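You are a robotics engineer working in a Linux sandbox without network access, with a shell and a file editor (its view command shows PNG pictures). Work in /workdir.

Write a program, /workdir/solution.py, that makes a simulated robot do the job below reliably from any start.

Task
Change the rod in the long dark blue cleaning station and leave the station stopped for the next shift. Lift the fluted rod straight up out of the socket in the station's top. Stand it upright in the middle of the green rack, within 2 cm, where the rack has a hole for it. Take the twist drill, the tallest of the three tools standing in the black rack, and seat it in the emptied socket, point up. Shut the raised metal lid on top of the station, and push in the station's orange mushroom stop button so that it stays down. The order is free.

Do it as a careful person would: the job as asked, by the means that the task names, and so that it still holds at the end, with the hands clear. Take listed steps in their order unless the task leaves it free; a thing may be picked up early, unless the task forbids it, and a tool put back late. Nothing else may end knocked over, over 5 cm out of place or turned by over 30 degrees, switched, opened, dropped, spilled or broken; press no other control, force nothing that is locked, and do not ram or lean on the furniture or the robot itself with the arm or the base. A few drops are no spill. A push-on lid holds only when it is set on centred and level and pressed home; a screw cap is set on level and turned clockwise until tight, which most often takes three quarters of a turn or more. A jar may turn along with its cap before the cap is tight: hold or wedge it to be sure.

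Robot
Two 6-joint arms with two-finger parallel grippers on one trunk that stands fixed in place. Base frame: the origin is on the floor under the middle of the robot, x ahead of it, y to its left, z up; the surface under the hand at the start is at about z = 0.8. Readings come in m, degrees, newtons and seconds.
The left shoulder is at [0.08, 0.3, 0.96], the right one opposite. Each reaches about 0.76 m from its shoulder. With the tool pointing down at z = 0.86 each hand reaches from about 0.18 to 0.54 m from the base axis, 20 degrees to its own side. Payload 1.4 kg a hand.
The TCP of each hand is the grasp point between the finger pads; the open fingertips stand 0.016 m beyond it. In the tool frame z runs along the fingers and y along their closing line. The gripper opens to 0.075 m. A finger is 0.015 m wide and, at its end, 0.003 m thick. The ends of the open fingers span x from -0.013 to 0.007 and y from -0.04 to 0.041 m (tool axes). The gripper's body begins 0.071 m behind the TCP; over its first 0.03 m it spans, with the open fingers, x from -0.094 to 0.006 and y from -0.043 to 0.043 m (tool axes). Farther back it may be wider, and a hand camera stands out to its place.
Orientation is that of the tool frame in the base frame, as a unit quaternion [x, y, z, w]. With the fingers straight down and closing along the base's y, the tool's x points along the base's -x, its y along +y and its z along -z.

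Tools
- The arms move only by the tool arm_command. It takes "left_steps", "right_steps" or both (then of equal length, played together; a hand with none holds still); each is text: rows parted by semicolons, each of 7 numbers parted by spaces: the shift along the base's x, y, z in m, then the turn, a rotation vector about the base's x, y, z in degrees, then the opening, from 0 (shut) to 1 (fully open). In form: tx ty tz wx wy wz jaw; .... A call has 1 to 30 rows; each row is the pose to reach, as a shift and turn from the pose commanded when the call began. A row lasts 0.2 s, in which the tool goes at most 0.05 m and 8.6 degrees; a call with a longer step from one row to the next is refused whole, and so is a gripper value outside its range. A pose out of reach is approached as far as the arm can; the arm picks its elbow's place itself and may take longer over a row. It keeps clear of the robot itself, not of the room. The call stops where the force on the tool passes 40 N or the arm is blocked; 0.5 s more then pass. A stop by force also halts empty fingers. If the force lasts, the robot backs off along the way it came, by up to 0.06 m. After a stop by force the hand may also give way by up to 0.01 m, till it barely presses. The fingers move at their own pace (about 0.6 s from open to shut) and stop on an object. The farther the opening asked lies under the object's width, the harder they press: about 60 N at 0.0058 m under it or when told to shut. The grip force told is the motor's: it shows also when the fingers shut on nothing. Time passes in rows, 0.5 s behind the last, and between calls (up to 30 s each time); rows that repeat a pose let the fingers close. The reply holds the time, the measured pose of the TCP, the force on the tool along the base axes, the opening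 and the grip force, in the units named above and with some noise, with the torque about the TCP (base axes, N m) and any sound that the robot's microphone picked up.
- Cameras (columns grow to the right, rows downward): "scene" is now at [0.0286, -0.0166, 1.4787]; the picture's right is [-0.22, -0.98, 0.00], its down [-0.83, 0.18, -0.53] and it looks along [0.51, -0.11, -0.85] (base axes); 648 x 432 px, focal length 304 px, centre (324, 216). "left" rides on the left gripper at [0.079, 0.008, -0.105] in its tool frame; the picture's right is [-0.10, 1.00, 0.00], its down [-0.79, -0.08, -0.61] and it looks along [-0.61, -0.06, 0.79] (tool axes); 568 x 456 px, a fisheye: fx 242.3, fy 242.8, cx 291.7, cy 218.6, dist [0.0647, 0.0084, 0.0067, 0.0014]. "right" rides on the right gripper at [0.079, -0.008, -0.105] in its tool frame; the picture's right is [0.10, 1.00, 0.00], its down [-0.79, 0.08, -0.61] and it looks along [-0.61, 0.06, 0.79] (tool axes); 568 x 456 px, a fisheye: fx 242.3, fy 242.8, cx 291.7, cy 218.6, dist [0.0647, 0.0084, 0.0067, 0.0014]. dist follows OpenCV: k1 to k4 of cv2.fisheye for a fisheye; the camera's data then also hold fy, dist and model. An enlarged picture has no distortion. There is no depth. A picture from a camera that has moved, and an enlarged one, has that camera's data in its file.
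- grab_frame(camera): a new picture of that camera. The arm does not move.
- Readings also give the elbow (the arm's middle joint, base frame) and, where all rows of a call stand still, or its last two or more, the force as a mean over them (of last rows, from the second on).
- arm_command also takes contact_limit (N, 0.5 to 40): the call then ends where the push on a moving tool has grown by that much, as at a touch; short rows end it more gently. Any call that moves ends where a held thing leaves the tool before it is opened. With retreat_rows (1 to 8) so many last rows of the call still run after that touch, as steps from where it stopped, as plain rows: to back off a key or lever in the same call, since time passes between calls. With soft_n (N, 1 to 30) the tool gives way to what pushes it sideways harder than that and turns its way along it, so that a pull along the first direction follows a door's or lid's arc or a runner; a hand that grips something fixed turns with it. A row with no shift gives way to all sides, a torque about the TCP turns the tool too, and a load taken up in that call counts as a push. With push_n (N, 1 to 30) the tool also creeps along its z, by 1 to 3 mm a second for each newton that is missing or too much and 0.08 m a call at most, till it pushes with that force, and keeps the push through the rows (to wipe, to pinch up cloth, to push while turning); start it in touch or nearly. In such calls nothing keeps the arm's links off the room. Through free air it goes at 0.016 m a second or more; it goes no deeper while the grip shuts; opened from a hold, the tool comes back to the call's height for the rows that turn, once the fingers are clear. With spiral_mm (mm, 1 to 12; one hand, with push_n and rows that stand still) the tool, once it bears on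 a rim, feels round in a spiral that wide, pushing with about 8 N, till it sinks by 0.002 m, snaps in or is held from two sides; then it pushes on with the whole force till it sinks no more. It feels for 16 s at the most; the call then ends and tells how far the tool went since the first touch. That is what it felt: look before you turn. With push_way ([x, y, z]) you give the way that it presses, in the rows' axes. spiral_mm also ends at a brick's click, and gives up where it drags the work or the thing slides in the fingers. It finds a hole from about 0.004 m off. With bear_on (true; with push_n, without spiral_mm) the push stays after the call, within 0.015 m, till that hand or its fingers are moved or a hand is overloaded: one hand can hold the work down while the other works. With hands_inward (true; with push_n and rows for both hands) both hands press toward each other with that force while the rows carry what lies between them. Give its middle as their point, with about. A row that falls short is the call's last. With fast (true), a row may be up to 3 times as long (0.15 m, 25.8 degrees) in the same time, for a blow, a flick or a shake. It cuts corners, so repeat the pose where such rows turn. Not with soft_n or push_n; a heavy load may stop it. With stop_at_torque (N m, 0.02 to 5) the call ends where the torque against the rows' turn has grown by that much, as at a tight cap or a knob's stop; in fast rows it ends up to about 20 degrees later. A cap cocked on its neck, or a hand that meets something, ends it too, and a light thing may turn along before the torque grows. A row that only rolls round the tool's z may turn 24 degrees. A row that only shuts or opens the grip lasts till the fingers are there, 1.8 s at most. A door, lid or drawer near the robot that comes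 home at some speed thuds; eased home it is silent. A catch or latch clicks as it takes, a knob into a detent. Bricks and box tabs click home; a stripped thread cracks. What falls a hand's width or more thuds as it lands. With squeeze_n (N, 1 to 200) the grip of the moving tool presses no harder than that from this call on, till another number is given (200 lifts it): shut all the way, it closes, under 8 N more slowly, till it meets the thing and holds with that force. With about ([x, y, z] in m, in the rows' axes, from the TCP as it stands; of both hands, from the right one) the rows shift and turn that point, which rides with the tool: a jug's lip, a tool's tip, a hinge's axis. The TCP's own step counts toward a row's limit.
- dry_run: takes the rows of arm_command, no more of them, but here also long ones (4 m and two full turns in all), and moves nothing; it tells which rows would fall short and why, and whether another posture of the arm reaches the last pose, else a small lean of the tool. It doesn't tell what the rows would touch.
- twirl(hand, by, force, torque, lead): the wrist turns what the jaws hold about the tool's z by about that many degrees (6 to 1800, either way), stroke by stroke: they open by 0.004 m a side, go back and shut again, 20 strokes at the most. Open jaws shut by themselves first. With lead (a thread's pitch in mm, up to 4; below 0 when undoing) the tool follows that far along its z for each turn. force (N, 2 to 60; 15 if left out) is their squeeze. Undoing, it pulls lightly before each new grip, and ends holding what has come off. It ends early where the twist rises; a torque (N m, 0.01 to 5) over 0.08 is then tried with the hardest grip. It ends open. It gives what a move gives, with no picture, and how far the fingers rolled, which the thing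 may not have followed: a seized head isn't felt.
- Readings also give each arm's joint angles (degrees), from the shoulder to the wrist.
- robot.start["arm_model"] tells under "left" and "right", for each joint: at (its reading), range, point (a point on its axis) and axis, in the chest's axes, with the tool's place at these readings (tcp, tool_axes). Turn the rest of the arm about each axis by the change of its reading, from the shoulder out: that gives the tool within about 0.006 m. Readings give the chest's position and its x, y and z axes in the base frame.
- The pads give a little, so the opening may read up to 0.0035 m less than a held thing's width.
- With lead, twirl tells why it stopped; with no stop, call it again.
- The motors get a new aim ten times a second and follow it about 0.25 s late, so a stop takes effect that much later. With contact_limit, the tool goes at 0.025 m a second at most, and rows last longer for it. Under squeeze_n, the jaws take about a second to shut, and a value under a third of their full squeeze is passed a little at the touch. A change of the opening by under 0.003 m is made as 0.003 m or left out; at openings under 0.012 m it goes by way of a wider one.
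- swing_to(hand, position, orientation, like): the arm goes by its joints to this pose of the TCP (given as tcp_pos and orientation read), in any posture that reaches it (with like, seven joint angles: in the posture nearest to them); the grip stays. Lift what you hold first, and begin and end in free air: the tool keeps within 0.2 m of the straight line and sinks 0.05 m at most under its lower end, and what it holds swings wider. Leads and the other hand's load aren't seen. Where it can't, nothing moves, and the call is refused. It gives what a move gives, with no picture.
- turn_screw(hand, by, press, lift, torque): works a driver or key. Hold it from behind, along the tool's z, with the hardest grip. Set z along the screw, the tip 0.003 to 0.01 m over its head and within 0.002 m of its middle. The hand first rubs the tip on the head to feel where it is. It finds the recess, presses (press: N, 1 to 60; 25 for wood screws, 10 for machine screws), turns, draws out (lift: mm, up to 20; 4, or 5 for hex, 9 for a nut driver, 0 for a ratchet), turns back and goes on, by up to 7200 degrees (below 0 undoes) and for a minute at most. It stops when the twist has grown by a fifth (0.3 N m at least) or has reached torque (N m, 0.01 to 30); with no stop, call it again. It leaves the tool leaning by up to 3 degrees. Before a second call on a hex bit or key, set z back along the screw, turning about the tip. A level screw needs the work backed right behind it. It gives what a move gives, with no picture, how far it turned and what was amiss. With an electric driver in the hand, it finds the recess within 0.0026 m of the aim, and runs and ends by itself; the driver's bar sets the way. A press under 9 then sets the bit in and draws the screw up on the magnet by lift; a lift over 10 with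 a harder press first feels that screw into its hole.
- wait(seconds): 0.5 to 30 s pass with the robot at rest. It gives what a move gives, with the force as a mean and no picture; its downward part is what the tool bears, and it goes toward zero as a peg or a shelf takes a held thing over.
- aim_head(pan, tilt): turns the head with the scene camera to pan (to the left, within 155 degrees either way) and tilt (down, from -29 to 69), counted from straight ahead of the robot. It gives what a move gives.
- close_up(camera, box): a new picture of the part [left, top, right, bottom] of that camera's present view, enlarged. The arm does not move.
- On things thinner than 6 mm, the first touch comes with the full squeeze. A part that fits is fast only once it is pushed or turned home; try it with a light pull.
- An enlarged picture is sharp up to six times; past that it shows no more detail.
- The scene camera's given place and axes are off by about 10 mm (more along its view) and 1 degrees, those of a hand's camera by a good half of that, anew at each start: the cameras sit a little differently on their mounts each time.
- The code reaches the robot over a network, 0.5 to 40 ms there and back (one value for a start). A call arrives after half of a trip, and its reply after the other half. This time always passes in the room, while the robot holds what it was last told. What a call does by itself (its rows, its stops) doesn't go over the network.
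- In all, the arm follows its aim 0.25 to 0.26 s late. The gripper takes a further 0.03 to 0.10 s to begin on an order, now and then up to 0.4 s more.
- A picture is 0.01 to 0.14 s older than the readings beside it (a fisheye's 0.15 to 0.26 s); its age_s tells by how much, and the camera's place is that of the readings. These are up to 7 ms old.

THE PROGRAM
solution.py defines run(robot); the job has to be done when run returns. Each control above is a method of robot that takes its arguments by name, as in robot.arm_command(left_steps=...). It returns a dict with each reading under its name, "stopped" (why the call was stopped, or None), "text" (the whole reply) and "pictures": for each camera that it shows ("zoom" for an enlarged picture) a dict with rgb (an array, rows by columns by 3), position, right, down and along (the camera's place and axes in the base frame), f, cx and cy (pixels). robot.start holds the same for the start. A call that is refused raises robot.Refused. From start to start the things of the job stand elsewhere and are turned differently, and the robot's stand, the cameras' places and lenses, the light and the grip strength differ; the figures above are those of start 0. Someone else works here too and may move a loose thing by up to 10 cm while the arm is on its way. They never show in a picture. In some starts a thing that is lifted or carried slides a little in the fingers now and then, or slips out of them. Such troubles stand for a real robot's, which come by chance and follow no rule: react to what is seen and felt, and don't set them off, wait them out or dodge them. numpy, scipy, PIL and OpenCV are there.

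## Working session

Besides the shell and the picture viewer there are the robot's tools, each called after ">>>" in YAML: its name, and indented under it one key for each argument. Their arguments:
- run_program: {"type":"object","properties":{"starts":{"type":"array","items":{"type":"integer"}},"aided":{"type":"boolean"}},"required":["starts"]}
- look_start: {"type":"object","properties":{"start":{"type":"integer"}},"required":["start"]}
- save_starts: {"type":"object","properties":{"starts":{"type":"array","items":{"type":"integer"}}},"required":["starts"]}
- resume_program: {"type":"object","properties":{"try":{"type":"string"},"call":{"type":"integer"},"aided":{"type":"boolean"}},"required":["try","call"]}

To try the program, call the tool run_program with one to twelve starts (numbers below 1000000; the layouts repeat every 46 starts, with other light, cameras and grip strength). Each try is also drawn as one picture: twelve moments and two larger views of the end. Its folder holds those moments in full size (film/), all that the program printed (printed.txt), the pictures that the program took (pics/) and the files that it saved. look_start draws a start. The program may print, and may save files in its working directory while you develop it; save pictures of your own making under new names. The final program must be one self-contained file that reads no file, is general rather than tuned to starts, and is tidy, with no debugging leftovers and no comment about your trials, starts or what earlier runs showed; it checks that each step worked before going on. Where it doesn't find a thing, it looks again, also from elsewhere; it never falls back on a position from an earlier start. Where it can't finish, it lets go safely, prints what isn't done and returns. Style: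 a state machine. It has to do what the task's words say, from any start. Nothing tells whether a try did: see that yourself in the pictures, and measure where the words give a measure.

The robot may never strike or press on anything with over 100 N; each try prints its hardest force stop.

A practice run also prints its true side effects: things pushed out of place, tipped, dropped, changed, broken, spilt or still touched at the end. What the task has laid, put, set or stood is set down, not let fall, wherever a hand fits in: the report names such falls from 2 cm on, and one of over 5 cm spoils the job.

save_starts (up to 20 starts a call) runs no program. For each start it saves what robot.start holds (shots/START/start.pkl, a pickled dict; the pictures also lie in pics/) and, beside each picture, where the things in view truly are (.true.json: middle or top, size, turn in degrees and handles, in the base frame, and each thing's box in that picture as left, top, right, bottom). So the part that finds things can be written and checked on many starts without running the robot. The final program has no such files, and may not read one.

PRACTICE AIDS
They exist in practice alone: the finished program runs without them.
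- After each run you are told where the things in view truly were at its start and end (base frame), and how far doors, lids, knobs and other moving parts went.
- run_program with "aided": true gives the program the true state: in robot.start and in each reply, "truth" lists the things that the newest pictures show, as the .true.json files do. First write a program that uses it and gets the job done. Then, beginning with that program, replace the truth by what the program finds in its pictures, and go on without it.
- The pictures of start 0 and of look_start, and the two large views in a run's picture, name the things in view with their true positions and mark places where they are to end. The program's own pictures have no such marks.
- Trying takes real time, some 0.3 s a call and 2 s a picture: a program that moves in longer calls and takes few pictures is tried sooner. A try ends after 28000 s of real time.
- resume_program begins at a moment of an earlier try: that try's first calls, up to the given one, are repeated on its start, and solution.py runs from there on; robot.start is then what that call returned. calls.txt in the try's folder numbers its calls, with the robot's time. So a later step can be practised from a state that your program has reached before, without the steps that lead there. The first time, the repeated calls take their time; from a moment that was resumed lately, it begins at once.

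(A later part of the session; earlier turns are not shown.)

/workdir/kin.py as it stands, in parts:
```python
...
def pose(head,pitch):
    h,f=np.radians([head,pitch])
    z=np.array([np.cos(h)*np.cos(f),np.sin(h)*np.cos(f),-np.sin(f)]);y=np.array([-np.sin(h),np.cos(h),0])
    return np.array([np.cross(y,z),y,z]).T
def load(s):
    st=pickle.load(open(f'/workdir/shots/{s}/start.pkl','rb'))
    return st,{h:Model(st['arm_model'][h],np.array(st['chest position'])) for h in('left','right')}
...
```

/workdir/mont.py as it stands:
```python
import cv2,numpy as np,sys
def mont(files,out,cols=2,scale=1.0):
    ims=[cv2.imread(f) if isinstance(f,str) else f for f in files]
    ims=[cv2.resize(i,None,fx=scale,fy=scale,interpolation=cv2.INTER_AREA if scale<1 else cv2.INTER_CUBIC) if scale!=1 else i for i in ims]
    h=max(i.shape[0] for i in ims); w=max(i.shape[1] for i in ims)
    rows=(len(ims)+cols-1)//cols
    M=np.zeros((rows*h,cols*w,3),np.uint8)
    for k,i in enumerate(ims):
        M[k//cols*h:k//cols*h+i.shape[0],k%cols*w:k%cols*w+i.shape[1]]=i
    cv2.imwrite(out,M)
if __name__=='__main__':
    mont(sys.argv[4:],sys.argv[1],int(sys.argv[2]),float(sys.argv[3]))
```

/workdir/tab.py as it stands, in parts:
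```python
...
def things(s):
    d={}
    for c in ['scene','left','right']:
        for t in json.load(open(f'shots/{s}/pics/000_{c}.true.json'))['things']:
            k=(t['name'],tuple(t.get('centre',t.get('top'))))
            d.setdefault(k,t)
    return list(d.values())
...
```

```bash
cd /workdir; cat > kin2.py <<'E'
import numpy as np
from kin import pose
def Rx(a): c,s=np.cos(a),np.sin(a); return np.array([[1,0,0],[0,c,-s],[0,s,c]])
def Ry(a): c,s=np.cos(a),np.sin(a); return np.array([[c,0,s],[0,1,0],[-s,0,c]])
def Rz(a): c,s=np.cos(a),np.sin(a); return np.array([[c,-s,0],[s,c,0],[0,0,1]])
L1=0.264;L2=np.hypot(0.06,0.245);B=np.arctan2(0.06,0.245)
LO=np.radians([-148,-88,2,-88,-88,-118]);HI=np.radians([148,118,175,88,88,118])
def fk(side,a):
    R=Rz(a[0]);p=np.array([0.06,0.3*side,0.96])+R@[0.02,0,0];P=[p]
    R=R@Ry(a[1]);p=p+R@[0,0,L1];P.append(p)
    R=R@Ry(a[2]);p=p+R@[-0.06,0,0.245];P.append(p)
    R=R@Ry(a[3]);p=p+R@[0,0,0.0738];P.append(p)
    R=R@Rx(a[4])@Rz(a[5]);p=p+R@[0.044,0,0.1665]
    return p,R,np.array(P)
def ik(side,p,R):
    W=p-R@[0.044,0,0.1665]-[0.06,0.3*side,0.96]
    a1=np.arctan2(W[1],W[0]);Q=Rz(-a1)@R
    a5=-np.arcsin(Q[1,2]);th=np.arctan2(Q[0,2],Q[2,2])%(2*np.pi)
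    if th>1.5*np.pi: th-=2*np.pi
    a6=np.arctan2(Q[1,0],Q[1,1])
    r=np.hypot(W[0],W[1])-0.02-0.0738*np.sin(th);z=W[2]-0.0738*np.cos(th)
    c=(r*r+z*z-L1*L1-L2*L2)/(2*L1*L2)
    if abs(c)>1: return None
    b=np.arccos(c);a2=np.arctan2(r,z)-np.arctan2(L2*np.sin(b),L1+L2*c)
    a3=b+B
    return np.array([a1,a2,a3,th-a2-a3,a5,a6])
def margin(a):
    if a is None: return -99
    return np.degrees(min((a-LO).min(),(HI-a).min(),a[2]-B-0.2))
if __name__=='__main__':
    from tab import *
    def runs(hs):
        out=[];
        for h in hs:
            if out and h-out[-1][1]==5: out[-1][1]=h
            else: out.append([h,h])
        return out
    for s in [0,1,5,6,7,12,15,16,22,25,27,28,29,42]:
        T={t['name']:t for t in things(s)}
        print('start',s)
        for nm,zs in(('fluted ball-nose rod',(0.94,0.985)),('finished rod rack',(0.895,0.95)),('carbide drill',(0.883,0.93))):
            c=T[nm]['centre']
            for side in(1,-1):
              txt=''
              for f in(10,15,20,25):
                hs=[h for h in range(-180,180,5) if min(margin(ik(side,np.array([c[0],c[1],z]),pose(h,f))) for z in zs)>5]
                if hs: txt+=f' {f}:{runs(hs)}'
              if txt: print('  ',nm[:8],c[:2],'LR'[side<0],txt)
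E
python3 kin2.py
```

```text
start 0
   fluted b [0.742, 0.061] L  10:[[-45, 5]] 15:[[-35, 0]]
   finished [0.242, 0.174] L  10:[[-80, -75], [5, 10]] 15:[[-85, -75], [5, 15]] 20:[[-90, -70], [0, 20]] 25:[[-95, -65], [-5, 25]]
   finished [0.242, 0.174] R  10:[[0, 140]] 15:[[-5, 140]] 20:[[-5, 140]] 25:[[-5, 140]]
   carbide  [0.337, -0.119] L  10:[[-130, 15]] 15:[[-130, 15]] 20:[[-130, 15]] 25:[[-130, 20]]
   carbide  [0.337, -0.119] R  10:[[-30, 5], [60, 95]] 15:[[-35, 15], [55, 100]] 20:[[-40, 105]] 25:[[-40, 110]]
start 1
   fluted b [0.742, 0.061] L  10:[[-45, 5]] 15:[[-35, 0]]
   finished [0.28, 0.128] L  10:[[-95, -80], [5, 20]] 15:[[-100, -75], [0, 25]] 20:[[-105, -65], [-10, 30]] 25:[[-110, -55], [-20, 30]]
   finished [0.28, 0.128] R  10:[[-10, 135]] 15:[[-10, 135]] 20:[[-10, 135]] 25:[[-10, 135]]
   carbide  [0.366, -0.119] L  10:[[-125, 15]] 15:[[-125, 20]] 20:[[-125, 20]] 25:[[-125, 20]]
   carbide  [0.366, -0.119] R  10:[[-35, 20], [40, 95]] 15:[[-40, 100]] 20:[[-40, 105]] 25:[[-45, 105]]
start 5
   fluted b [0.742, 0.461] L  10:[[-25, 50]] 15:[[-20, 45]] 20:[[-10, 35]] 25:[[10, 20]]
   finished [0.339, 0.482] L  10:[[-30, 10], [55, 95]] 15:[[-35, 20], [50, 100]] 20:[[-40, 105]] 25:[[-40, 110]]
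   carbide  [0.45, 0.245] L  10:[[-75, 60]] 15:[[-80, 65]] 20:[[-85, 65]] 25:[[-85, 70]]
   carbide  [0.45, 0.245] R  10:[[0, 105]] 15:[[5, 100]] 20:[[10, 100]] 25:[[15, 90]]
start 6
   fluted b [0.742, 0.061] L  10:[[-45, 5]] 15:[[-35, 0]]
   finished [0.373, 0.115] L  10:[[-95, 35]] 15:[[-100, 40]] 20:[[-105, 45]] 25:[[-105, 45]]
   finished [0.373, 0.115] R  10:[[-20, 125]] 15:[[-20, 125]] 20:[[-20, 125]] 25:[[-20, 125]]
   carbide  [0.45, -0.184] L  10:[[-115, 10]] 15:[[-110, 10]] 20:[[-110, 5]] 25:[[-105, 5]]
   carbide  [0.45, -0.184] R  10:[[-55, 85]] 15:[[-55, 90]] 20:[[-60, 90]] 25:[[-60, 95]]
start 7
   fluted b [0.742, 0.061] L  10:[[-45, 5]] 15:[[-35, 0]]
   finished [0.254, 0.073] L  10:[[-110, -85], [-15, 10]] 15:[[-115, -80], [-20, 15]] 20:[[-115, -70], [-25, 20]] 25:[[-120, 20]]
   finished [0.254, 0.073] R  10:[[-5, 130]] 15:[[-10, 135]] 20:[[-10, 135]] 25:[[-15, 140]]
   carbide  [0.271, -0.119] L  10:[[-135, 10]] 15:[[-135, 10]] 20:[[-140, 10]] 25:[[-140, 15]]
   carbide  [0.271, -0.119] R  10:[[-15, 0], [85, 100]] 15:[[-20, 5], [80, 100]] 20:[[-25, 10], [75, 105]] 25:[[-30, 15], [65, 110]]
start 12
   fluted b [0.742, -0.139] R  10:[[-25, 50]] 15:[[-20, 45]] 20:[[-10, 35]] 25:[[10, 20]]
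   finished [0.274, -0.101] L  10:[[-135, 10]] 15:[[-135, 10]] 20:[[-135, 10]] 25:[[-135, 15]]
   finished [0.274, -0.101] R  10:[[-15, 5], [80, 100]] 15:[[-20, 10], [75, 105]] 20:[[-25, 20], [70, 110]] 25:[[-30, 35], [50, 115]]
   carbide  [0.371, -0.313] L  10:[[-110, -15]] 15:[[-105, -20]] 20:[[-100, -25]] 25:[[-95, -35]]
   carbide  [0.371, -0.313] R  10:[[-65, -35], [30, 60]] 15:[[-70, -30], [25, 65]] 20:[[-70, -25], [20, 65]] 25:[[-75, 70]]
start 15
   fluted b [0.742, 0.061] L  10:[[-45, 5]] 15:[[-35, 0]]
   finished [0.37, 0.223] L  10:[[-75, -45], [15, 50]] 15:[[-80, -35], [10, 50]] 20:[[-85, -20], [-5, 55]] 25:[[-90, 60]]
   finished [0.37, 0.223] R  10:[[-5, 125]] 15:[[0, 120]] 20:[[0, 120]] 25:[[5, 115]]
   carbide  [0.45, -0.044] L  10:[[-115, 30]] 15:[[-115, 30]] 20:[[-115, 30]] 25:[[-115, 30]]
   carbide  [0.45, -0.044] R  10:[[-40, 105]] 15:[[-40, 105]] 20:[[-40, 110]] 25:[[-45, 110]]
start 16
   fluted b [0.742, 0.061] L  10:[[-45, 5]] 15:[[-35, 0]]
   finished [0.26, 0.119] L  10:[[-100, -85], [0, 15]] 15:[[-105, -80], [-5, 20]] 20:[[-105, -75], [-10, 20]] 25:[[-110, -65], [-20, 25]]
   finished [0.26, 0.119] R  10:[[-5, 135]] 15:[[-10, 135]] 20:[[-10, 140]] 25:[[-10, 140]]
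   carbide  [0.362, -0.119] L  10:[[-125, 15]] 15:[[-125, 20]] 20:[[-125, 20]] 25:[[-125, 20]]
   carbide  [0.362, -0.119] R  10:[[-35, 20], [45, 95]] 15:[[-40, 100]] 20:[[-40, 105]] 25:[[-45, 105]]
start 22
   fluted b [0.742, 0.461] L  10:[[-25, 50]] 15:[[-20, 45]] 20:[[-10, 35]] 25:[[10, 20]]
   finished [0.251, 0.564] L  10:[[-10, 25], [80, 115]] 15:[[-15, 35], [75, 120]] 20:[[-15, 125]] 25:[[-20, 130]]
   carbide  [0.327, 0.281] L  10:[[-60, -45], [40, 50]] 15:[[-65, -45], [35, 55]] 20:[[-70, -40], [30, 60]] 25:[[-75, -30], [25, 65]]
   carbide  [0.327, 0.281] R  10:[[5, 125]] 15:[[10, 120]] 20:[[15, 120]] 25:[[15, 115]]
start 25
   fluted b [0.792, 0.311] L  10:[[-20, 20]] 15:[[-5, 10]]
   finished [0.461, 0.315] L  10:[[-65, 70]] 15:[[-70, 75]] 20:[[-70, 75]] 25:[[-75, 80]]
   finished [0.461, 0.315] R  10:[[35, 80]] 15:[[45, 70]]
   carbide  [0.433, 0.131] L  10:[[-95, 45]] 15:[[-95, 50]] 20:[[-100, 50]] 25:[[-105, 55]]
   carbide  [0.433, 0.131] R  10:[[-20, 120]] 15:[[-20, 115]] 20:[[-15, 115]] 25:[[-15, 115]]
start 27
   fluted b [0.742, 0.061] L  10:[[-45, 5]] 15:[[-35, 0]]
   finished [0.29, 0.073] L  10:[[-105, -75], [-15, 20]] 15:[[-110, -65], [-25, 20]] 20:[[-115, 25]] 25:[[-120, 30]]
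   finished [0.29, 0.073] R  10:[[-10, 130]] 15:[[-15, 130]] 20:[[-15, 135]] 25:[[-20, 135]]
   carbide  [0.259, -0.119] L  10:[[-135, 5]] 15:[[-140, 10]] 20:[[-140, 10]] 25:[[-140, 10]]
   carbide  [0.259, -0.119] R  10:[[-15, 0], [85, 100]] 15:[[-20, 5], [80, 105]] 20:[[-20, 10], [75, 105]] 25:[[-25, 15], [70, 110]]
start 28
   fluted b [0.742, 0.461] L  10:[[-25, 50]] 15:[[-20, 45]] 20:[[-10, 35]] 25:[[10, 20]]
   finished [0.303, 0.499] L  10:[[-25, 5], [70, 100]] 15:[[-25, 15], [65, 105]] 20:[[-30, 25], [55, 110]] 25:[[-35, 110]]
   carbide  [0.406, 0.281] L  10:[[-70, -20], [15, 60]] 15:[[-70, 65]] 20:[[-75, 70]] 25:[[-80, 70]]
   carbide  [0.406, 0.281] R  10:[[10, 110]] 15:[[15, 105]] 20:[[20, 100]] 25:[[25, 95]]
start 29
   fluted b [0.792, 0.311] L  10:[[-20, 20]] 15:[[-5, 10]]
   finished [0.285, 0.329] L  10:[[-40, -35], [50, 55]] 15:[[-45, -30], [45, 60]] 20:[[-50, -30], [45, 65]] 25:[[-55, -25], [40, 70]]
   finished [0.285, 0.329] R  10:[[20, 120]] 15:[[25, 120]] 20:[[30, 115]] 25:[[35, 105]]
   carbide  [0.336, 0.131] L  10:[[-95, -60], [0, 30]] 15:[[-100, -55], [-10, 35]] 20:[[-100, -40], [-20, 40]] 25:[[-105, 40]]
   carbide  [0.336, 0.131] R  10:[[-15, 130]] 15:[[-15, 130]] 20:[[-15, 130]] 25:[[-15, 130]]
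start 42
   fluted b [0.742, -0.139] R  10:[[-25, 50]] 15:[[-20, 45]] 20:[[-10, 35]] 25:[[10, 20]]
   finished [0.258, -0.105] L  10:[[-135, 5]] 15:[[-135, 10]] 20:[[-140, 10]] 25:[[-140, 10]]
   finished [0.258, -0.105] R  10:[[-15, 5], [85, 100]] 15:[[-15, 10], [80, 105]] 20:[[-20, 15], [75, 110]] 25:[[-25, 25], [65, 115]]
   carbide  [0.347, -0.319] L  10:[[-115, -15]] 15:[[-110, -20]] 20:[[-105, -25]] 25:[[-100, -35]]
   carbide  [0.347, -0.319] R  10:[[-65, -45], [35, 55]] 15:[[-65, -40], [30, 60]] 20:[[-70, -35], [25, 65]] 25:[[-75, -25], [15, 65]]
```

```bash
mkdir -p /workdir/dev; cd /workdir; cat > dev/base.py <<'E'
import numpy as np, pickle, sys
sys.path.insert(0,'/workdir')
from scipy.spatial.transform import Rotation as Rot
from kin2 import *
np.set_printoptions(precision=4,suppress=True,linewidth=160)
def logR(R): return Rot.from_matrix(R).as_rotvec()
def expR(v): return Rot.from_rotvec(v).as_matrix()
def angles(side,j):
    j=np.radians(j)
    return np.array([-side*j[0],j[1],j[3],j[4],-side*(j[5]-np.pi/2),-side*j[6]])
class Rig:
    def __init__(s,robot):
        s.robot=robot;s.r=dict(robot.start);s.log=[];s.jaw={'left':1.0,'right':1.0}
    def call(s,name,**kw):
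        r=getattr(s.robot,name)(**kw)
        s.r.update({k:v for k,v in r.items() if k!='pictures'})
        s.log.append((name,kw,r,{k:v for k,v in s.r.items() if k!='pictures'}))
        return r
    def save(s):
        pickle.dump((s.robot.start,s.log),open('log.pkl','wb'))
    def side(s,h): return 1 if h=='left' else -1
    def pose(s,h): return np.array(s.r[h+'_tcp_pos']),Rot.from_quat(s.r[h+'_orientation']).as_matrix()
    def q(s,h): return angles(s.side(h),s.r[h+'_joint angles'])
    def rows(s,h,poses,jaw=None,**kw):
        if jaw is not None: s.jaw[h]=jaw
        p0,R0=s.pose(h)
        for i in range(0,len(poses),30):
            ch=poses[i:i+30]
            txt='; '.join(' '.join('%.5f'%v for v in np.r_[p-p0,np.degrees(logR(R@R0.T)),s.jaw[h]]) for p,R in ch)
            r=s.call('arm_command',**{h+'_steps':txt},**kw)
            if r['stopped']: print('STOPPED',r['stopped']);return r
            p0,R0=ch[-1]
        return r
    def line(s,h,p,R=None,step=0.03,astep=6,hold=0,**kw):
        p0,R0=s.pose(h);p=np.array(p,float)
        if R is None:R=R0
        w=logR(R@R0.T)
        n=int(max(1,np.ceil(np.linalg.norm(p-p0)/step),np.ceil(np.degrees(np.linalg.norm(w))/astep)))
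        P=[(p0+(p-p0)*k/n,expR(w*k/n)@R0) for k in range(1,n+1)]
        return s.rows(h,P+[P[-1]]*hold,**kw)
    def joint(s,h,p,R,**kw):
        sd=s.side(h);a0=s.q(h);a1=ik(sd,np.array(p,float),R)
        assert margin(a1)>0,(p,a1)
        n=2
        while True:
            P=[fk(sd,a0+(a1-a0)*k/n)[:2] for k in range(n+1)]
            if all(np.linalg.norm(b[0]-a[0])<0.04 and np.degrees(np.linalg.norm(logR(b[1]@a[1].T)))<7.5 for a,b in zip(P,P[1:])):break
            n+=1
        return s.rows(h,P[1:],**kw)
    def err(s,h,p,R):
        a,b=s.pose(h)
        return 'err mm %s deg %s F %s'%(np.round((a-p)*1000,1),np.round(np.degrees(logR(b@R.T)),2),s.r[h+'_ft_force'])
    def truth(s,name):
        for t in s.r['truth']['things'] if isinstance(s.r['truth'],dict) else s.r['truth']:
            if t['name']==name:return t
def px(p,X):
    d=np.array(X)-p['position'];z=d@p['along']
    return p['cx']+p['f']*(d@p['right'])/z, p['cy']+p['f']*(d@p['down'])/z
E
cat > solution.py <<'E'
import sys; sys.path.insert(0,'/workdir/dev')
from base import *
def run(robot):
    g=Rig(robot)
    B=np.array(g.truth('incoming rod rack')['centre']);G=np.array(g.truth('finished rod rack')['centre'])
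    print(fk(1,g.q('left'))[:2],g.pose('left'));print(fk(-1,g.q('right'))[:2],g.pose('right'))
    for h in('left','right'):
        p,R=g.pose(h);g.line(h,p+[0,0,0.1])
    g.joint('right',[0.3,-0.5,1.0],pose(-40,80))
    h='left'
    for C,head,pit,dist in[(B,-50,88,0.2),(B,-50,70,0.2),(B,-20,70,0.2),(B,-80,70,0.2),(B,-50,55,0.2),(B,-10,55,0.2),(B,-90,55,0.2),(B,-50,40,0.2),(B,-10,40,0.2),(B,-90,40,0.2),(B,-90,25,0.2),(B,-50,25,0.2),(B,-10,25,0.2),(B,-50,25,0.2),(B,-50,70,0.2),(B,40,85,0.2),(B,-140,85,0.2)]:
        R=pose(head,pit)
        el=np.radians(max(pit-12,28));d=np.array([np.cos(el)*np.cos(np.radians(head)),np.cos(el)*np.sin(np.radians(head)),-np.sin(el)])
        cam=C+[0,0,0.017]-d*dist
        p=cam-R@[0.079,0.008,-0.105]
        p[2]=max(p[2],0.95)
        if margin(ik(1,p,R))<2: print('skip',head,pit);continue
        g.joint(h,p,R);print(head,pit,p,g.err(h,p,R),np.degrees(g.q(h)))
        g.call('wait',seconds=0.5)
        g.call('grab_frame',camera='left')
    g.save()
E
```

```text
(no output)
```

>>> run_program:
  starts: [1]
  aided: true

```text
start 1: the program ran to its end; ended at 45 s after 42 calls; force stops 0; side effects: none; picture: runs/005_start1/film.png
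truly, at the start (base frame, m): fluted ball-nose rod middle [0.742, 0.061, 0.906], turned 0.0 degrees; finished rod rack middle [0.28, 0.128, 0.817], turned 49.0 degrees; carbide drill middle [0.366, -0.119, 0.852], turned 141.0 degrees; station rod socket top [0.742, 0.061, 0.856], turned 0.0 degrees; demagnetiser lid middle [0.764, 0.01, 0.946], turned to 105.0 degrees (shut 0.0, open 105.0); station emergency stop middle [0.696, -0.337, 0.899], slid to 0.0 (shut 0.0, open 0.006); thick end mill middle [0.451, 0.348, 0.81], turned -90.0 degrees; red rod tray middle [0.451, 0.36, 0.808], turned 0.0 degrees; green rod tray middle [0.451, 0.22, 0.808], turned 0.0 degrees; grey rod tray middle [0.535, -0.32, 0.808], turned 0.0 degrees; carbide rod blank middle [0.535, -0.358, 0.809], turned -90.0 degrees; short end mill middle [0.334, 0.131, 0.844], turned 49.0 degrees; short end mill middle [0.404, -0.119, 0.844], turned -125.0 degrees; incoming rod rack middle [0.366, -0.1, 0.817], turned 0.0 degrees; short end mill middle [0.328, -0.081, 0.844], turned 47.0 degrees
truly, at the end (base frame, m): fluted ball-nose rod middle [0.742, 0.061, 0.906], turned 0.0 degrees; finished rod rack middle [0.28, 0.128, 0.817], turned 49.0 degrees; carbide drill middle [0.366, -0.119, 0.852], turned 141.0 degrees; station rod socket top [0.742, 0.061, 0.856], turned 0.0 degrees; demagnetiser lid middle [0.764, 0.01, 0.946], turned to 105.0 degrees (shut 0.0, open 105.0); station emergency stop middle [0.696, -0.337, 0.899], slid to 0.0 (shut 0.0, open 0.006); short end mill middle [0.328, -0.081, 0.844], turned 47.0 degrees; short end mill middle [0.404, -0.119, 0.844], turned -125.0 degrees; incoming rod rack middle [0.366, -0.1, 0.817], turned 0.0 degrees; short end mill middle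 [0.334, 0.131, 0.844], turned 49.0 degrees; grey rod tray middle [0.535, -0.32, 0.808], turned 0.0 degrees; carbide rod blank middle [0.535, -0.358, 0.809], turned -90.0 degrees
truly, parts that move: demagnetiser lid turns from 0 (shut) to 105 (open) degrees: 105 at the start, 105 to 105 on the way, 105 at the end; station emergency stop slides from 0 (shut) to 6 (open) mm: 0 at the start, 0 to 0 on the way, 0 at the end
(array([0.3946, 0.2996, 0.8884]), array([[-0.9999,  0.0088, -0.0087],
       [ 0.0087,  0.9999,  0.007 ],
       [ 0.0088,  0.007 , -0.9999]])) (array([0.3948, 0.2998, 0.8882]), array([[-0.9999,  0.008 , -0.008 ],
       [ 0.008 ,  1.    ,  0.006 ],
       [ 0.008 ,  0.006 , -1.    ]]))
(array([ 0.398 , -0.3026,  0.8848]), array([[-1.    ,  0.    ,  0.0052],
       [-0.    ,  1.    , -0.0035],
       [-0.0052, -0.0035, -1.    ]])) (array([ 0.3977, -0.3025,  0.8846]), array([[-1.   ,  0.   ,  0.006],
       [-0.   ,  1.   , -0.004],
       [-0.006, -0.004, -1.   ]]))
skip -50 88
-50 70 [ 0.3625 -0.1083  0.95  ] err mm [ 0.3 -0.2  6.2] deg [-0.73 -0.42 -0.34] F [4.3, -4.6, 1.9] [-53.5  49.5  39.4  70.4  -1.   -3. ]
skip -20 70
-80 70 [ 0.3588 -0.1055  0.95  ] err mm [ 0.2  0.6 -3.3] deg [ 0.23 -0.27  0.52] F [2.2, -4.1, 1.5] [-52.9  49.7  40.8  71.5   8.4  25.3]
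-50 55 [ 0.3462 -0.0888  0.95  ] err mm [ 2.   0.  -1.3] deg [ 0.21  0.44 -0.4 ] F [6.2, -7.6, 2.3] [-53.8  25.4  84.5  35.6  -1.7  -3. ]
-10 55 [ 0.3436 -0.1042  0.95  ] err mm [-0.1  0.8  6.1] deg [-0.6  -0.84 -0.15] F [-1.7, 5.5, -1.9] [-60.4  33.7  69.1  52.1 -26.6 -44.4]
-90 55 [ 0.358  -0.0787  0.95  ] err mm [-1.8 -1.1 -7.8] deg [ 1.13 -0.19  0.48] F [3.0, -3.6, 1.7] [-47.6  30.3  77.3  45.8  21.8  36.8]
-50 40 [ 0.3307 -0.0704  0.95  ] err mm [ 2.8 -0.2  2. ] deg [ 0.06 -0.83 -0.49] F [5.2, -6.1, 1.1] [-54.7   9.7 112.8   7.1  -3.6  -2.1]
-10 40 [ 0.3199 -0.1     0.95  ] err mm [-1.7  0.6  5.7] deg [-0.69 -0.6  -0.05] F [0.1, 2.5, -0.3] [-67.3  23.1  91.3  31.9 -40.4 -44.9]
-90 40 [ 0.358  -0.0546  0.95  ] err mm [ 1.  -0.1 -6.6] deg [0.68 0.09 0.58] F [3.0, -3.1, 0.6] [-40.8  18.8 100.2  23.3  34.8  36.4]
-90 25 [ 0.358  -0.052   0.9551] err mm [-0.1 -1.3  0.8] deg [ 0.36 -0.54  0.06] F [4.9, -3.0, 0.5] [-36.8  13.7 114.5  -0.2  46.1  30. ]
-50 25 [ 0.329  -0.0683  0.9551] err mm [0.7 1.6 0.7] deg [-0.13 -0.28 -0.67] F [3.0, -2.7, 0.4] [-54.9   3.9 130.1 -19.2  -3.8  -1.6]
-10 25 [ 0.3173 -0.0995  0.9551] err mm [-1.   0.9  4.5] deg [-0.71 -0.6  -0.08] F [-0.8, 7.1, -1.6] [-71.5  18.9 106.    8.3 -53.  -37.4]
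-50 25 [ 0.329  -0.0683  0.9551] err mm [-1.  -2.6 -4.6] deg [0.86 0.06 0.59] F [4.9, -6.5, -0.9] [-56.2   5.2 129.1 -18.4  -6.4  -2.5]
-50 70 [ 0.3625 -0.1083  0.95  ] err mm [-0.7  1.3  6.6] deg [-0.66 -0.84 -0.43] F [-8.7, 11.3, -5.0] [-53.6  48.2  41.6  69.2  -1.3  -2.9]
skip 40 85
skip -140 85
```

```bash
cd /workdir; ls runs/005_start1/pics/*left.png; python3 mont.py pics/m.png 3 0.8 $(ls runs/005_start1/pics/*left.png | tail -12)
```

```text
runs/005_start1/pics/000_left.png
runs/005_start1/pics/007_left.png
runs/005_start1/pics/010_left.png
runs/005_start1/pics/014_left.png
runs/005_start1/pics/017_left.png
runs/005_start1/pics/021_left.png
runs/005_start1/pics/024_left.png
runs/005_start1/pics/028_left.png
runs/005_start1/pics/032_left.png
runs/005_start1/pics/035_left.png
runs/005_start1/pics/039_left.png
runs/005_start1/pics/042_left.png
runs/005_start1/pics/046_left.png
runs/005_start1/pics/049_left.png
```

View /workdir/pics/m.png

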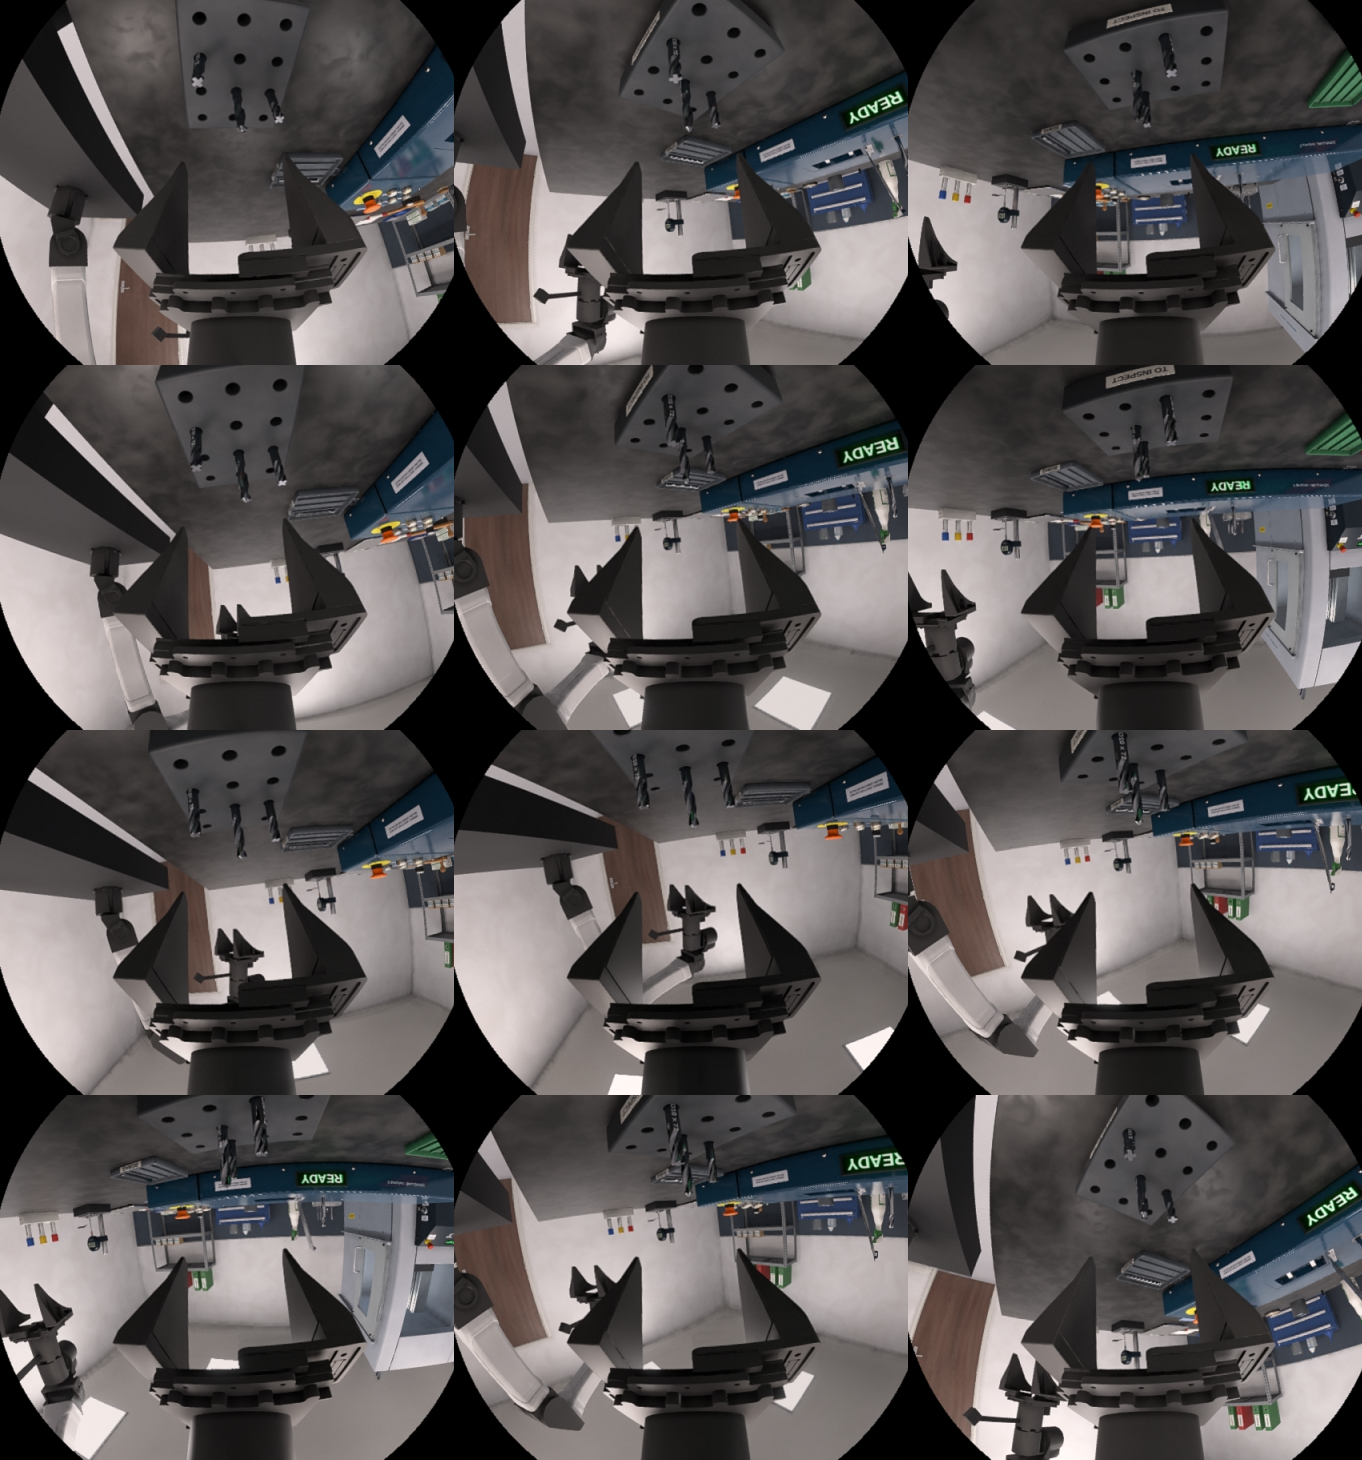

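```bash
cd /workdir; cat > dev/vis.py <<'E'
import numpy as np, cv2
from scipy.optimize import least_squares
from scipy import ndimage
from base import *
class View:
    def __init__(s,pic):
        s.pic=pic;s.rgb=pic['rgb'];s.p=np.array(pic['position'],float)
        s.R=Rot.from_matrix(np.array([pic['right'],pic['down'],pic['along']]).T).as_matrix()
        s.f=pic['f'];s.fy=pic.get('fy',s.f);s.c=np.array([pic['cx'],pic['cy']]);s.k=np.array(pic['dist']) if pic.get('model')=='fisheye' else None
        s.grey=cv2.cvtColor(s.rgb,cv2.COLOR_RGB2GRAY).astype(np.float32)
    def project(s,X):
        d=(np.asarray(X,float)-s.p)@s.R
        if s.k is None:
            m=d[...,:2]/np.maximum(d[...,2:],1e-6)
        else:
            r=np.hypot(d[...,0],d[...,1])+1e-12;t=np.arctan2(r,d[...,2]);t2=t*t
            m=d[...,:2]*(t*(1+t2*(s.k[0]+t2*(s.k[1]+t2*(s.k[2]+t2*s.k[3]))))/r)[...,None]
        return m*[s.f,s.fy]+s.c-0.5
    def sample(s,X,img=None):
        uv=s.project(X).astype(np.float32)
        return cv2.remap(s.grey if img is None else img,uv[...,0],uv[...,1],cv2.INTER_LINEAR,borderMode=cv2.BORDER_CONSTANT,borderValue=float('nan') if img is None else 0)
    def plan(s,c,half,res,img=None):
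        g=np.arange(-half,half+res/2,res);X=np.zeros((len(g),len(g),3))+c
        X[...,0]-=g[:,None];X[...,1]-=g[None,:]
        return s.sample(X,img),X
def holes(v,c,half=0.13,res=0.0005,r=0.006):
    I,X=v.plan(c,half,res);bad=~np.isfinite(I);L=np.log(np.nan_to_num(I)+8)
    n=int(r*2/res);yy,xx=np.mgrid[-n:n+1,-n:n+1]*res;d=np.hypot(xx,yy);a=np.arctan2(yy,xx)
    inner=cv2.filter2D(L,-1,((d<0.7*r)/(d<0.7*r).sum()).astype(np.float32))
    outs=[]
    for k in range(8):
        m=(d>1.3*r)&(d<1.8*r)&(np.cos(a-k*np.pi/4)>np.cos(np.pi/7));outs.append(cv2.filter2D(L,-1,(m/m.sum()).astype(np.float32)))
    S=np.min(outs,0)-inner
    S[cv2.dilate(bad.astype(np.uint8),np.ones((2*n-6,2*n-6)))>0]=0
    pk=(S==ndimage.maximum_filter(S,int(2*r/res)))&(S>0.2)
    return X[pk],S[pk]
def refine(v,c,r=0.006):
    a=np.linspace(0,2*np.pi,40,endpoint=False);u=np.c_[np.cos(a),np.sin(a),0*a];rs=np.linspace(0.4*r,1.7*r,53)
    for _ in range(3):
        P=v.sample(c+u[:,None]*rs[None,:,None])
        if not np.isfinite(P).all():return None
        lo=np.median(P[:,:8]);hi=np.median(P[:,-6:],1);th=(lo+hi)/2
        k=np.array([np.nonzero(p<t)[0].max() if (p<t).any() else 0 for p,t in zip(P,th)]);k=np.clip(k,0,len(rs)-2);i=np.arange(len(a))
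        e=rs[k]+(rs[1]-rs[0])*np.clip((th-P[i,k])/(P[i,k+1]-P[i,k]+1e-6),0,1)
        A=np.c_[np.ones_like(a),u[:,:2],np.cos(2*a),np.sin(2*a)];w=np.ones(len(a))
        for _ in range(5):
            x=np.linalg.lstsq(A*w[:,None],e*w,rcond=None)[0];w=1/(1+((e-A@x)/0.0003)**2)
        c=c+[x[1],x[2],0]
    return c,x[0],w.mean()
def grid(nx,ny):return np.array([[(i-(nx-1)/2)*0.038,(j-(ny-1)/2)*0.038,0] for i in range(nx) for j in range(ny)])
def pnp(v,X,uv,prior=None):
    p0,R0=v.p.copy(),v.R.copy()
    def f(x):
        v.p=p0+x[:3];v.R=expR(x[3:])@R0
        return np.r_[(v.project(X)-uv).ravel(),x[:3]/0.1,x[3:]/0.3]
    o=least_squares(f,np.zeros(6),loss='soft_l1',f_scale=0.5);f(o.x)
    return o
E
cat > dev/an1.py <<'E'
import sys;sys.path.insert(0,'/workdir/dev');sys.path.insert(0,'/workdir')
from vis import *
from mont import mont
st,log=pickle.load(open(sys.argv[1]+'/log.pkl','rb'))
T=st['truth'];T=T['things'] if isinstance(T,dict) else T
B=np.array([t for t in T if t['name']=='incoming rod rack'][0]['centre'])+[0,0,0.017]
G=grid(3,4)+B;ims=[];data=[]
for name,kw,r,full in log:
    if name!='grab_frame':continue
    h=kw['camera'];v=View(r['pictures'][h]);p0,R0=v.p.copy(),v.R.copy()
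    H,S=holes(v,B)
    best=None
    for a in np.radians(np.arange(-8,9,2)):
      for sc in (0.9,0.95,1,1.05,1.1):
        Gr=(G-B)@Rz(a).T*sc
        for hh in H:
            for gg in Gr:
                t=hh-gg
                if np.linalg.norm(t-B)>0.025:continue
                D=np.linalg.norm(H[:,None]-(Gr+t)[None],axis=2);sc_=np.exp(-(D.min(0)/0.005)**2).sum()
                if best is None or sc_>best[0]:best=(sc_,D)
    I=v.plan(B,0.13,0.0005,v.rgb)[0][...,::-1].copy()
    for hh in H:cv2.circle(I,(int((B[1]-hh[1]+0.13)/0.0005),int((B[0]-hh[0]+0.13)/0.0005)),14,(0,0,255),1)
    ims.append(I)
    if best is None:print('none');continue
    D=best[1];ok=D.min(0)<0.008
    pnp(v,G[ok],v.project(H[D.argmin(0)[ok]]))
    for it in range(2):
        rs=[(g,refine(v,g)) for i,g in enumerate(G) if i not in(2,5,9)];rs=[(g,x) for g,x in rs if x and x[2]>0.7]
        if len(rs)<4:break
        o=pnp(v,np.array([g for g,x in rs]),v.project(np.array([x[0] for g,x in rs])))
    if len(rs)<4:print('few');continue
    E=v.R@R0.T;Rt=Rot.from_quat(full[h+'_orientation']).as_matrix();tcp=np.array(full[h+'_tcp_pos'])
    print(len(rs),'rms %.2f'%np.std(o.fun[:-6]),'r %.2f'%(1000*np.median([x[1] for g,x in rs])),'dcam',np.round(1000*(v.p-p0),1),'dtcp',np.round(1000*(v.p+E@(tcp-p0)-tcp),1),'rot',np.round(np.degrees(logR(E)),2),'tool',np.round(np.degrees(Rt.T@logR(E)),2),np.round(np.degrees(angles(1 if h=='left' else -1,full[h+'_joint angles']))))
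mont(ims[:12],'/workdir/pics/m.png',4,0.6)
E
python3 dev/an1.py runs/005_start1
```

```text
8 rms 0.26 r 5.61 dcam [-8.1 -2.2 -2.5] dtcp [-7.2 -3.5 -0.1] rot [-0.28 -1.74 -0.81] tool [-0.8  -1.32  1.17] [-54.  50.  39.  70.  -1.  -3.]
8 rms 0.06 r 5.67 dcam [-8.2 -3.8 -0.5] dtcp [-6.4 -3.8 -0.1] rot [ 0.11 -2.54 -0.75] tool [-2.12 -0.36  1.55] [-53.  50.  41.  72.   8.  25.]
7 rms 0.07 r 5.59 dcam [-8.7 -2.9 -1.1] dtcp [-7.8 -3.1  1.2] rot [ 0.17 -2.01 -0.29] tool [-1.2  -1.15  1.18] [-54.  25.  85.  36.  -2.  -3.]
8 rms 0.06 r 5.56 dcam [-11.   -4.8  -2.8] dtcp [-10.5  -6.3   0.1] rot [-0.57 -1.21 -0.56] tool [ 0.62 -1.29  0.26] [-60.  34.  69.  52. -27. -44.]
6 rms 0.03 r 5.69 dcam [-6.1 -2.6  0.9] dtcp [-4.9 -2.5  0.4] rot [ 0.09 -2.92 -0.49] tool [-2.15  0.07  2.04] [-48.  30.  77.  46.  22.  37.]
7 rms 0.06 r 5.41 dcam [-8.7 -1.5  0.4] dtcp [-8.8 -1.7  2.8] rot [ 0.12 -1.99 -0.14] tool [-0.93 -1.18  1.32] [-55.  10. 113.   7.  -4.  -2.]
7 rms 0.07 r 5.39 dcam [-11.5  -4.7  -2.4] dtcp [-11.7  -5.7   0.3] rot [-0.49 -1.09 -0.44] tool [ 0.53 -1.15  0.06] [-67.  23.  91.  32. -40. -45.]
5 rms 0.02 r 5.59 dcam [-4.1 -1.4  2.6] dtcp [-4.4 -1.3  1.4] rot [ 0.38 -2.89 -0.32] tool [-1.64  0.35  2.41] [-41.  19. 100.  23.  35.  36.]
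few
5 rms 0.02 r 5.32 dcam [-8.1 -0.1  1.1] dtcp [-9.2 -0.2  3.4] rot [ 0.08 -1.89 -0.08] tool [-0.57 -1.14  1.41] [-55.   4. 130. -19.  -4.  -2.]
6 rms 0.06 r 5.25 dcam [-11.6  -4.   -2. ] dtcp [-12.2  -4.3   0.2] rot [-0.48 -0.89 -0.24] tool [ 0.36 -0.96 -0.19] [-72.  19. 106.   8. -53. -37.]
6 rms 0.05 r 5.27 dcam [-9.5 -1.2  1.2] dtcp [-10.6  -1.4   3.5] rot [ 0.09 -1.83 -0.14] tool [-0.52 -1.13  1.36] [-56.   5. 129. -18.  -6.  -2.]
7 rms 0.04 r 5.65 dcam [-10.3  -3.1  -2.7] dtcp [-9.1 -4.3 -0. ] rot [-0.22 -2.06 -0.85] tool [-1.04 -1.48  1.31] [-54.  48.  42.  69.  -1.  -3.]
```

View /workdir/pics/m.png

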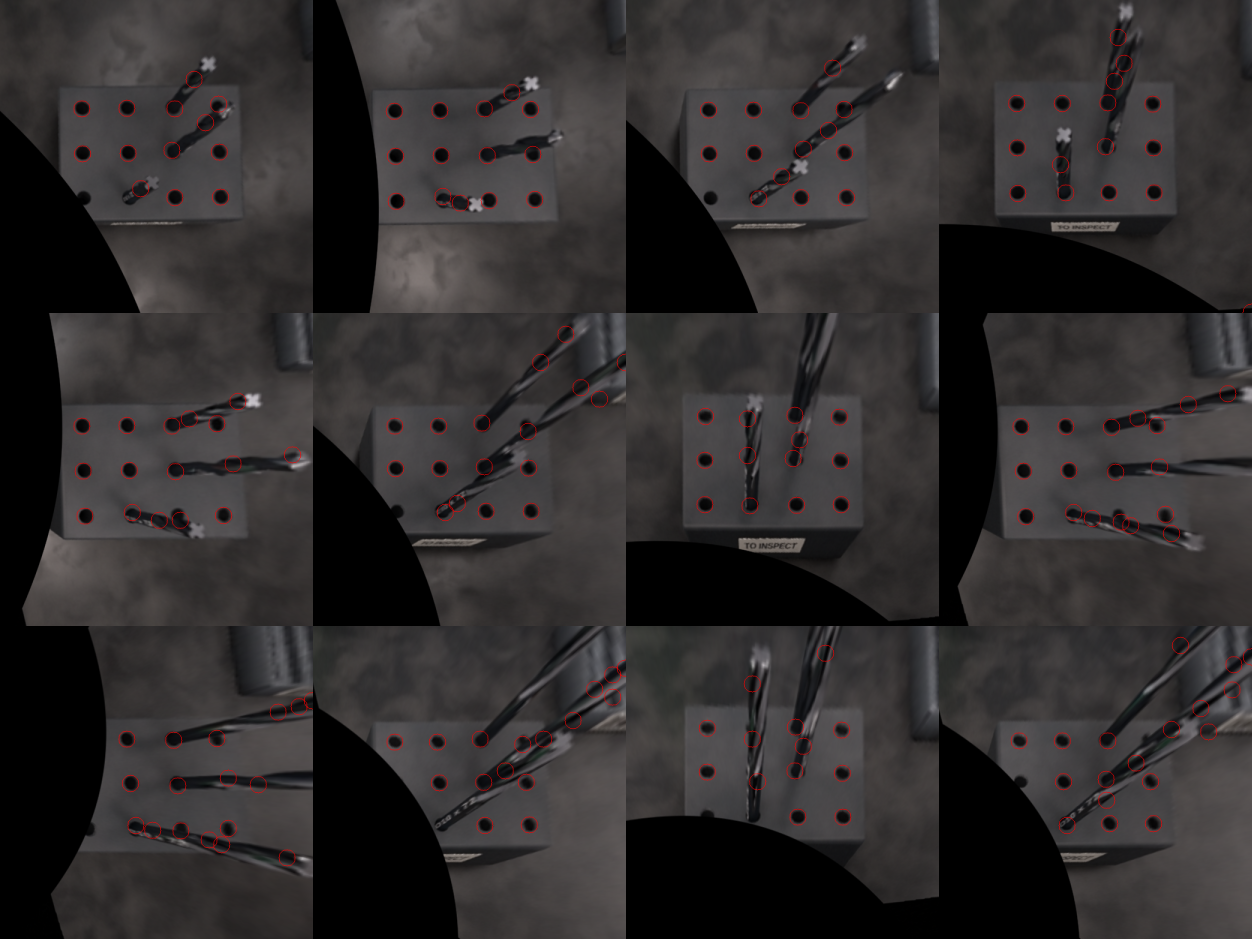

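```bash
cd /workdir; cat > solution.py <<'E'
import sys; sys.path.insert(0,'/workdir/dev')
from base import *
def lowest(sd,a):
    p,R,P=fk(sd,a)
    pts=[p+R@v for v in([0,0.04,0.016],[0,-0.04,0.016],[0.095,0,-0.105],[-0.09,0.05,-0.07],[-0.09,-0.05,-0.07],[0,0.06,-0.08],[0,-0.06,-0.08])]+[P[2]-[0,0,0.04],P[3]-[0,0,0.04]]
    pts=np.array(pts)
    return pts[:,2].min(),pts[:,0].max(),pts[:,0].min()
def run(robot):
    g=Rig(robot);rng=np.random.default_rng(1)
    B=np.array(g.truth('incoming rod rack')['centre']);G=np.array(g.truth('finished rod rack')['centre'])
    for h in('left','right'):
        p,R=g.pose(h);g.line(h,p+[0,0,0.1])
    g.joint('right',[0.25,-0.55,1.0],pose(-50,70))
    for h in('left','right'):
        sd=g.side(h);n=0;tries=0
        while n<22 and tries<20000:
            tries+=1
            C=[B,G][n%2]
            head=rng.uniform(-120,120);pit=rng.uniform(10,80);R=pose(head,pit)@Rz(rng.uniform(-0.6,0.6)*(rng.random()<0.4))
            Rc=R@np.array([[-0.1*sd,1,0],[-0.79,-0.08*sd,-0.61],[-0.61,-0.06*sd,0.79]]).T
            d=Rc@[rng.uniform(-0.4,0.4),rng.uniform(-0.75,-0.35),1];d/=np.linalg.norm(d)
            if d[2]>-0.42:continue
            p=C-d*rng.uniform(0.17,0.3)-R@[0.079,0.008*sd,-0.105]
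            a=ik(sd,p,R)
            if margin(a)<4:continue
            a0=g.q(h);L=np.array([lowest(sd,a0+(a-a0)*t) for t in np.linspace(0,1,15)])
            if L[:,0].min()<0.92 or L[:,1].max()>0.68 or L[:,2].min()<0.13:continue
            g.joint(h,p,R);n+=1
            g.call('grab_frame',camera=h)
        g.line(h,g.pose(h)[0]+[0,0,0.04])
        g.joint(h,[0.25,0.55*sd,1.03],pose(50*sd,60))
    g.save()
E
```

```text
(no output)
```

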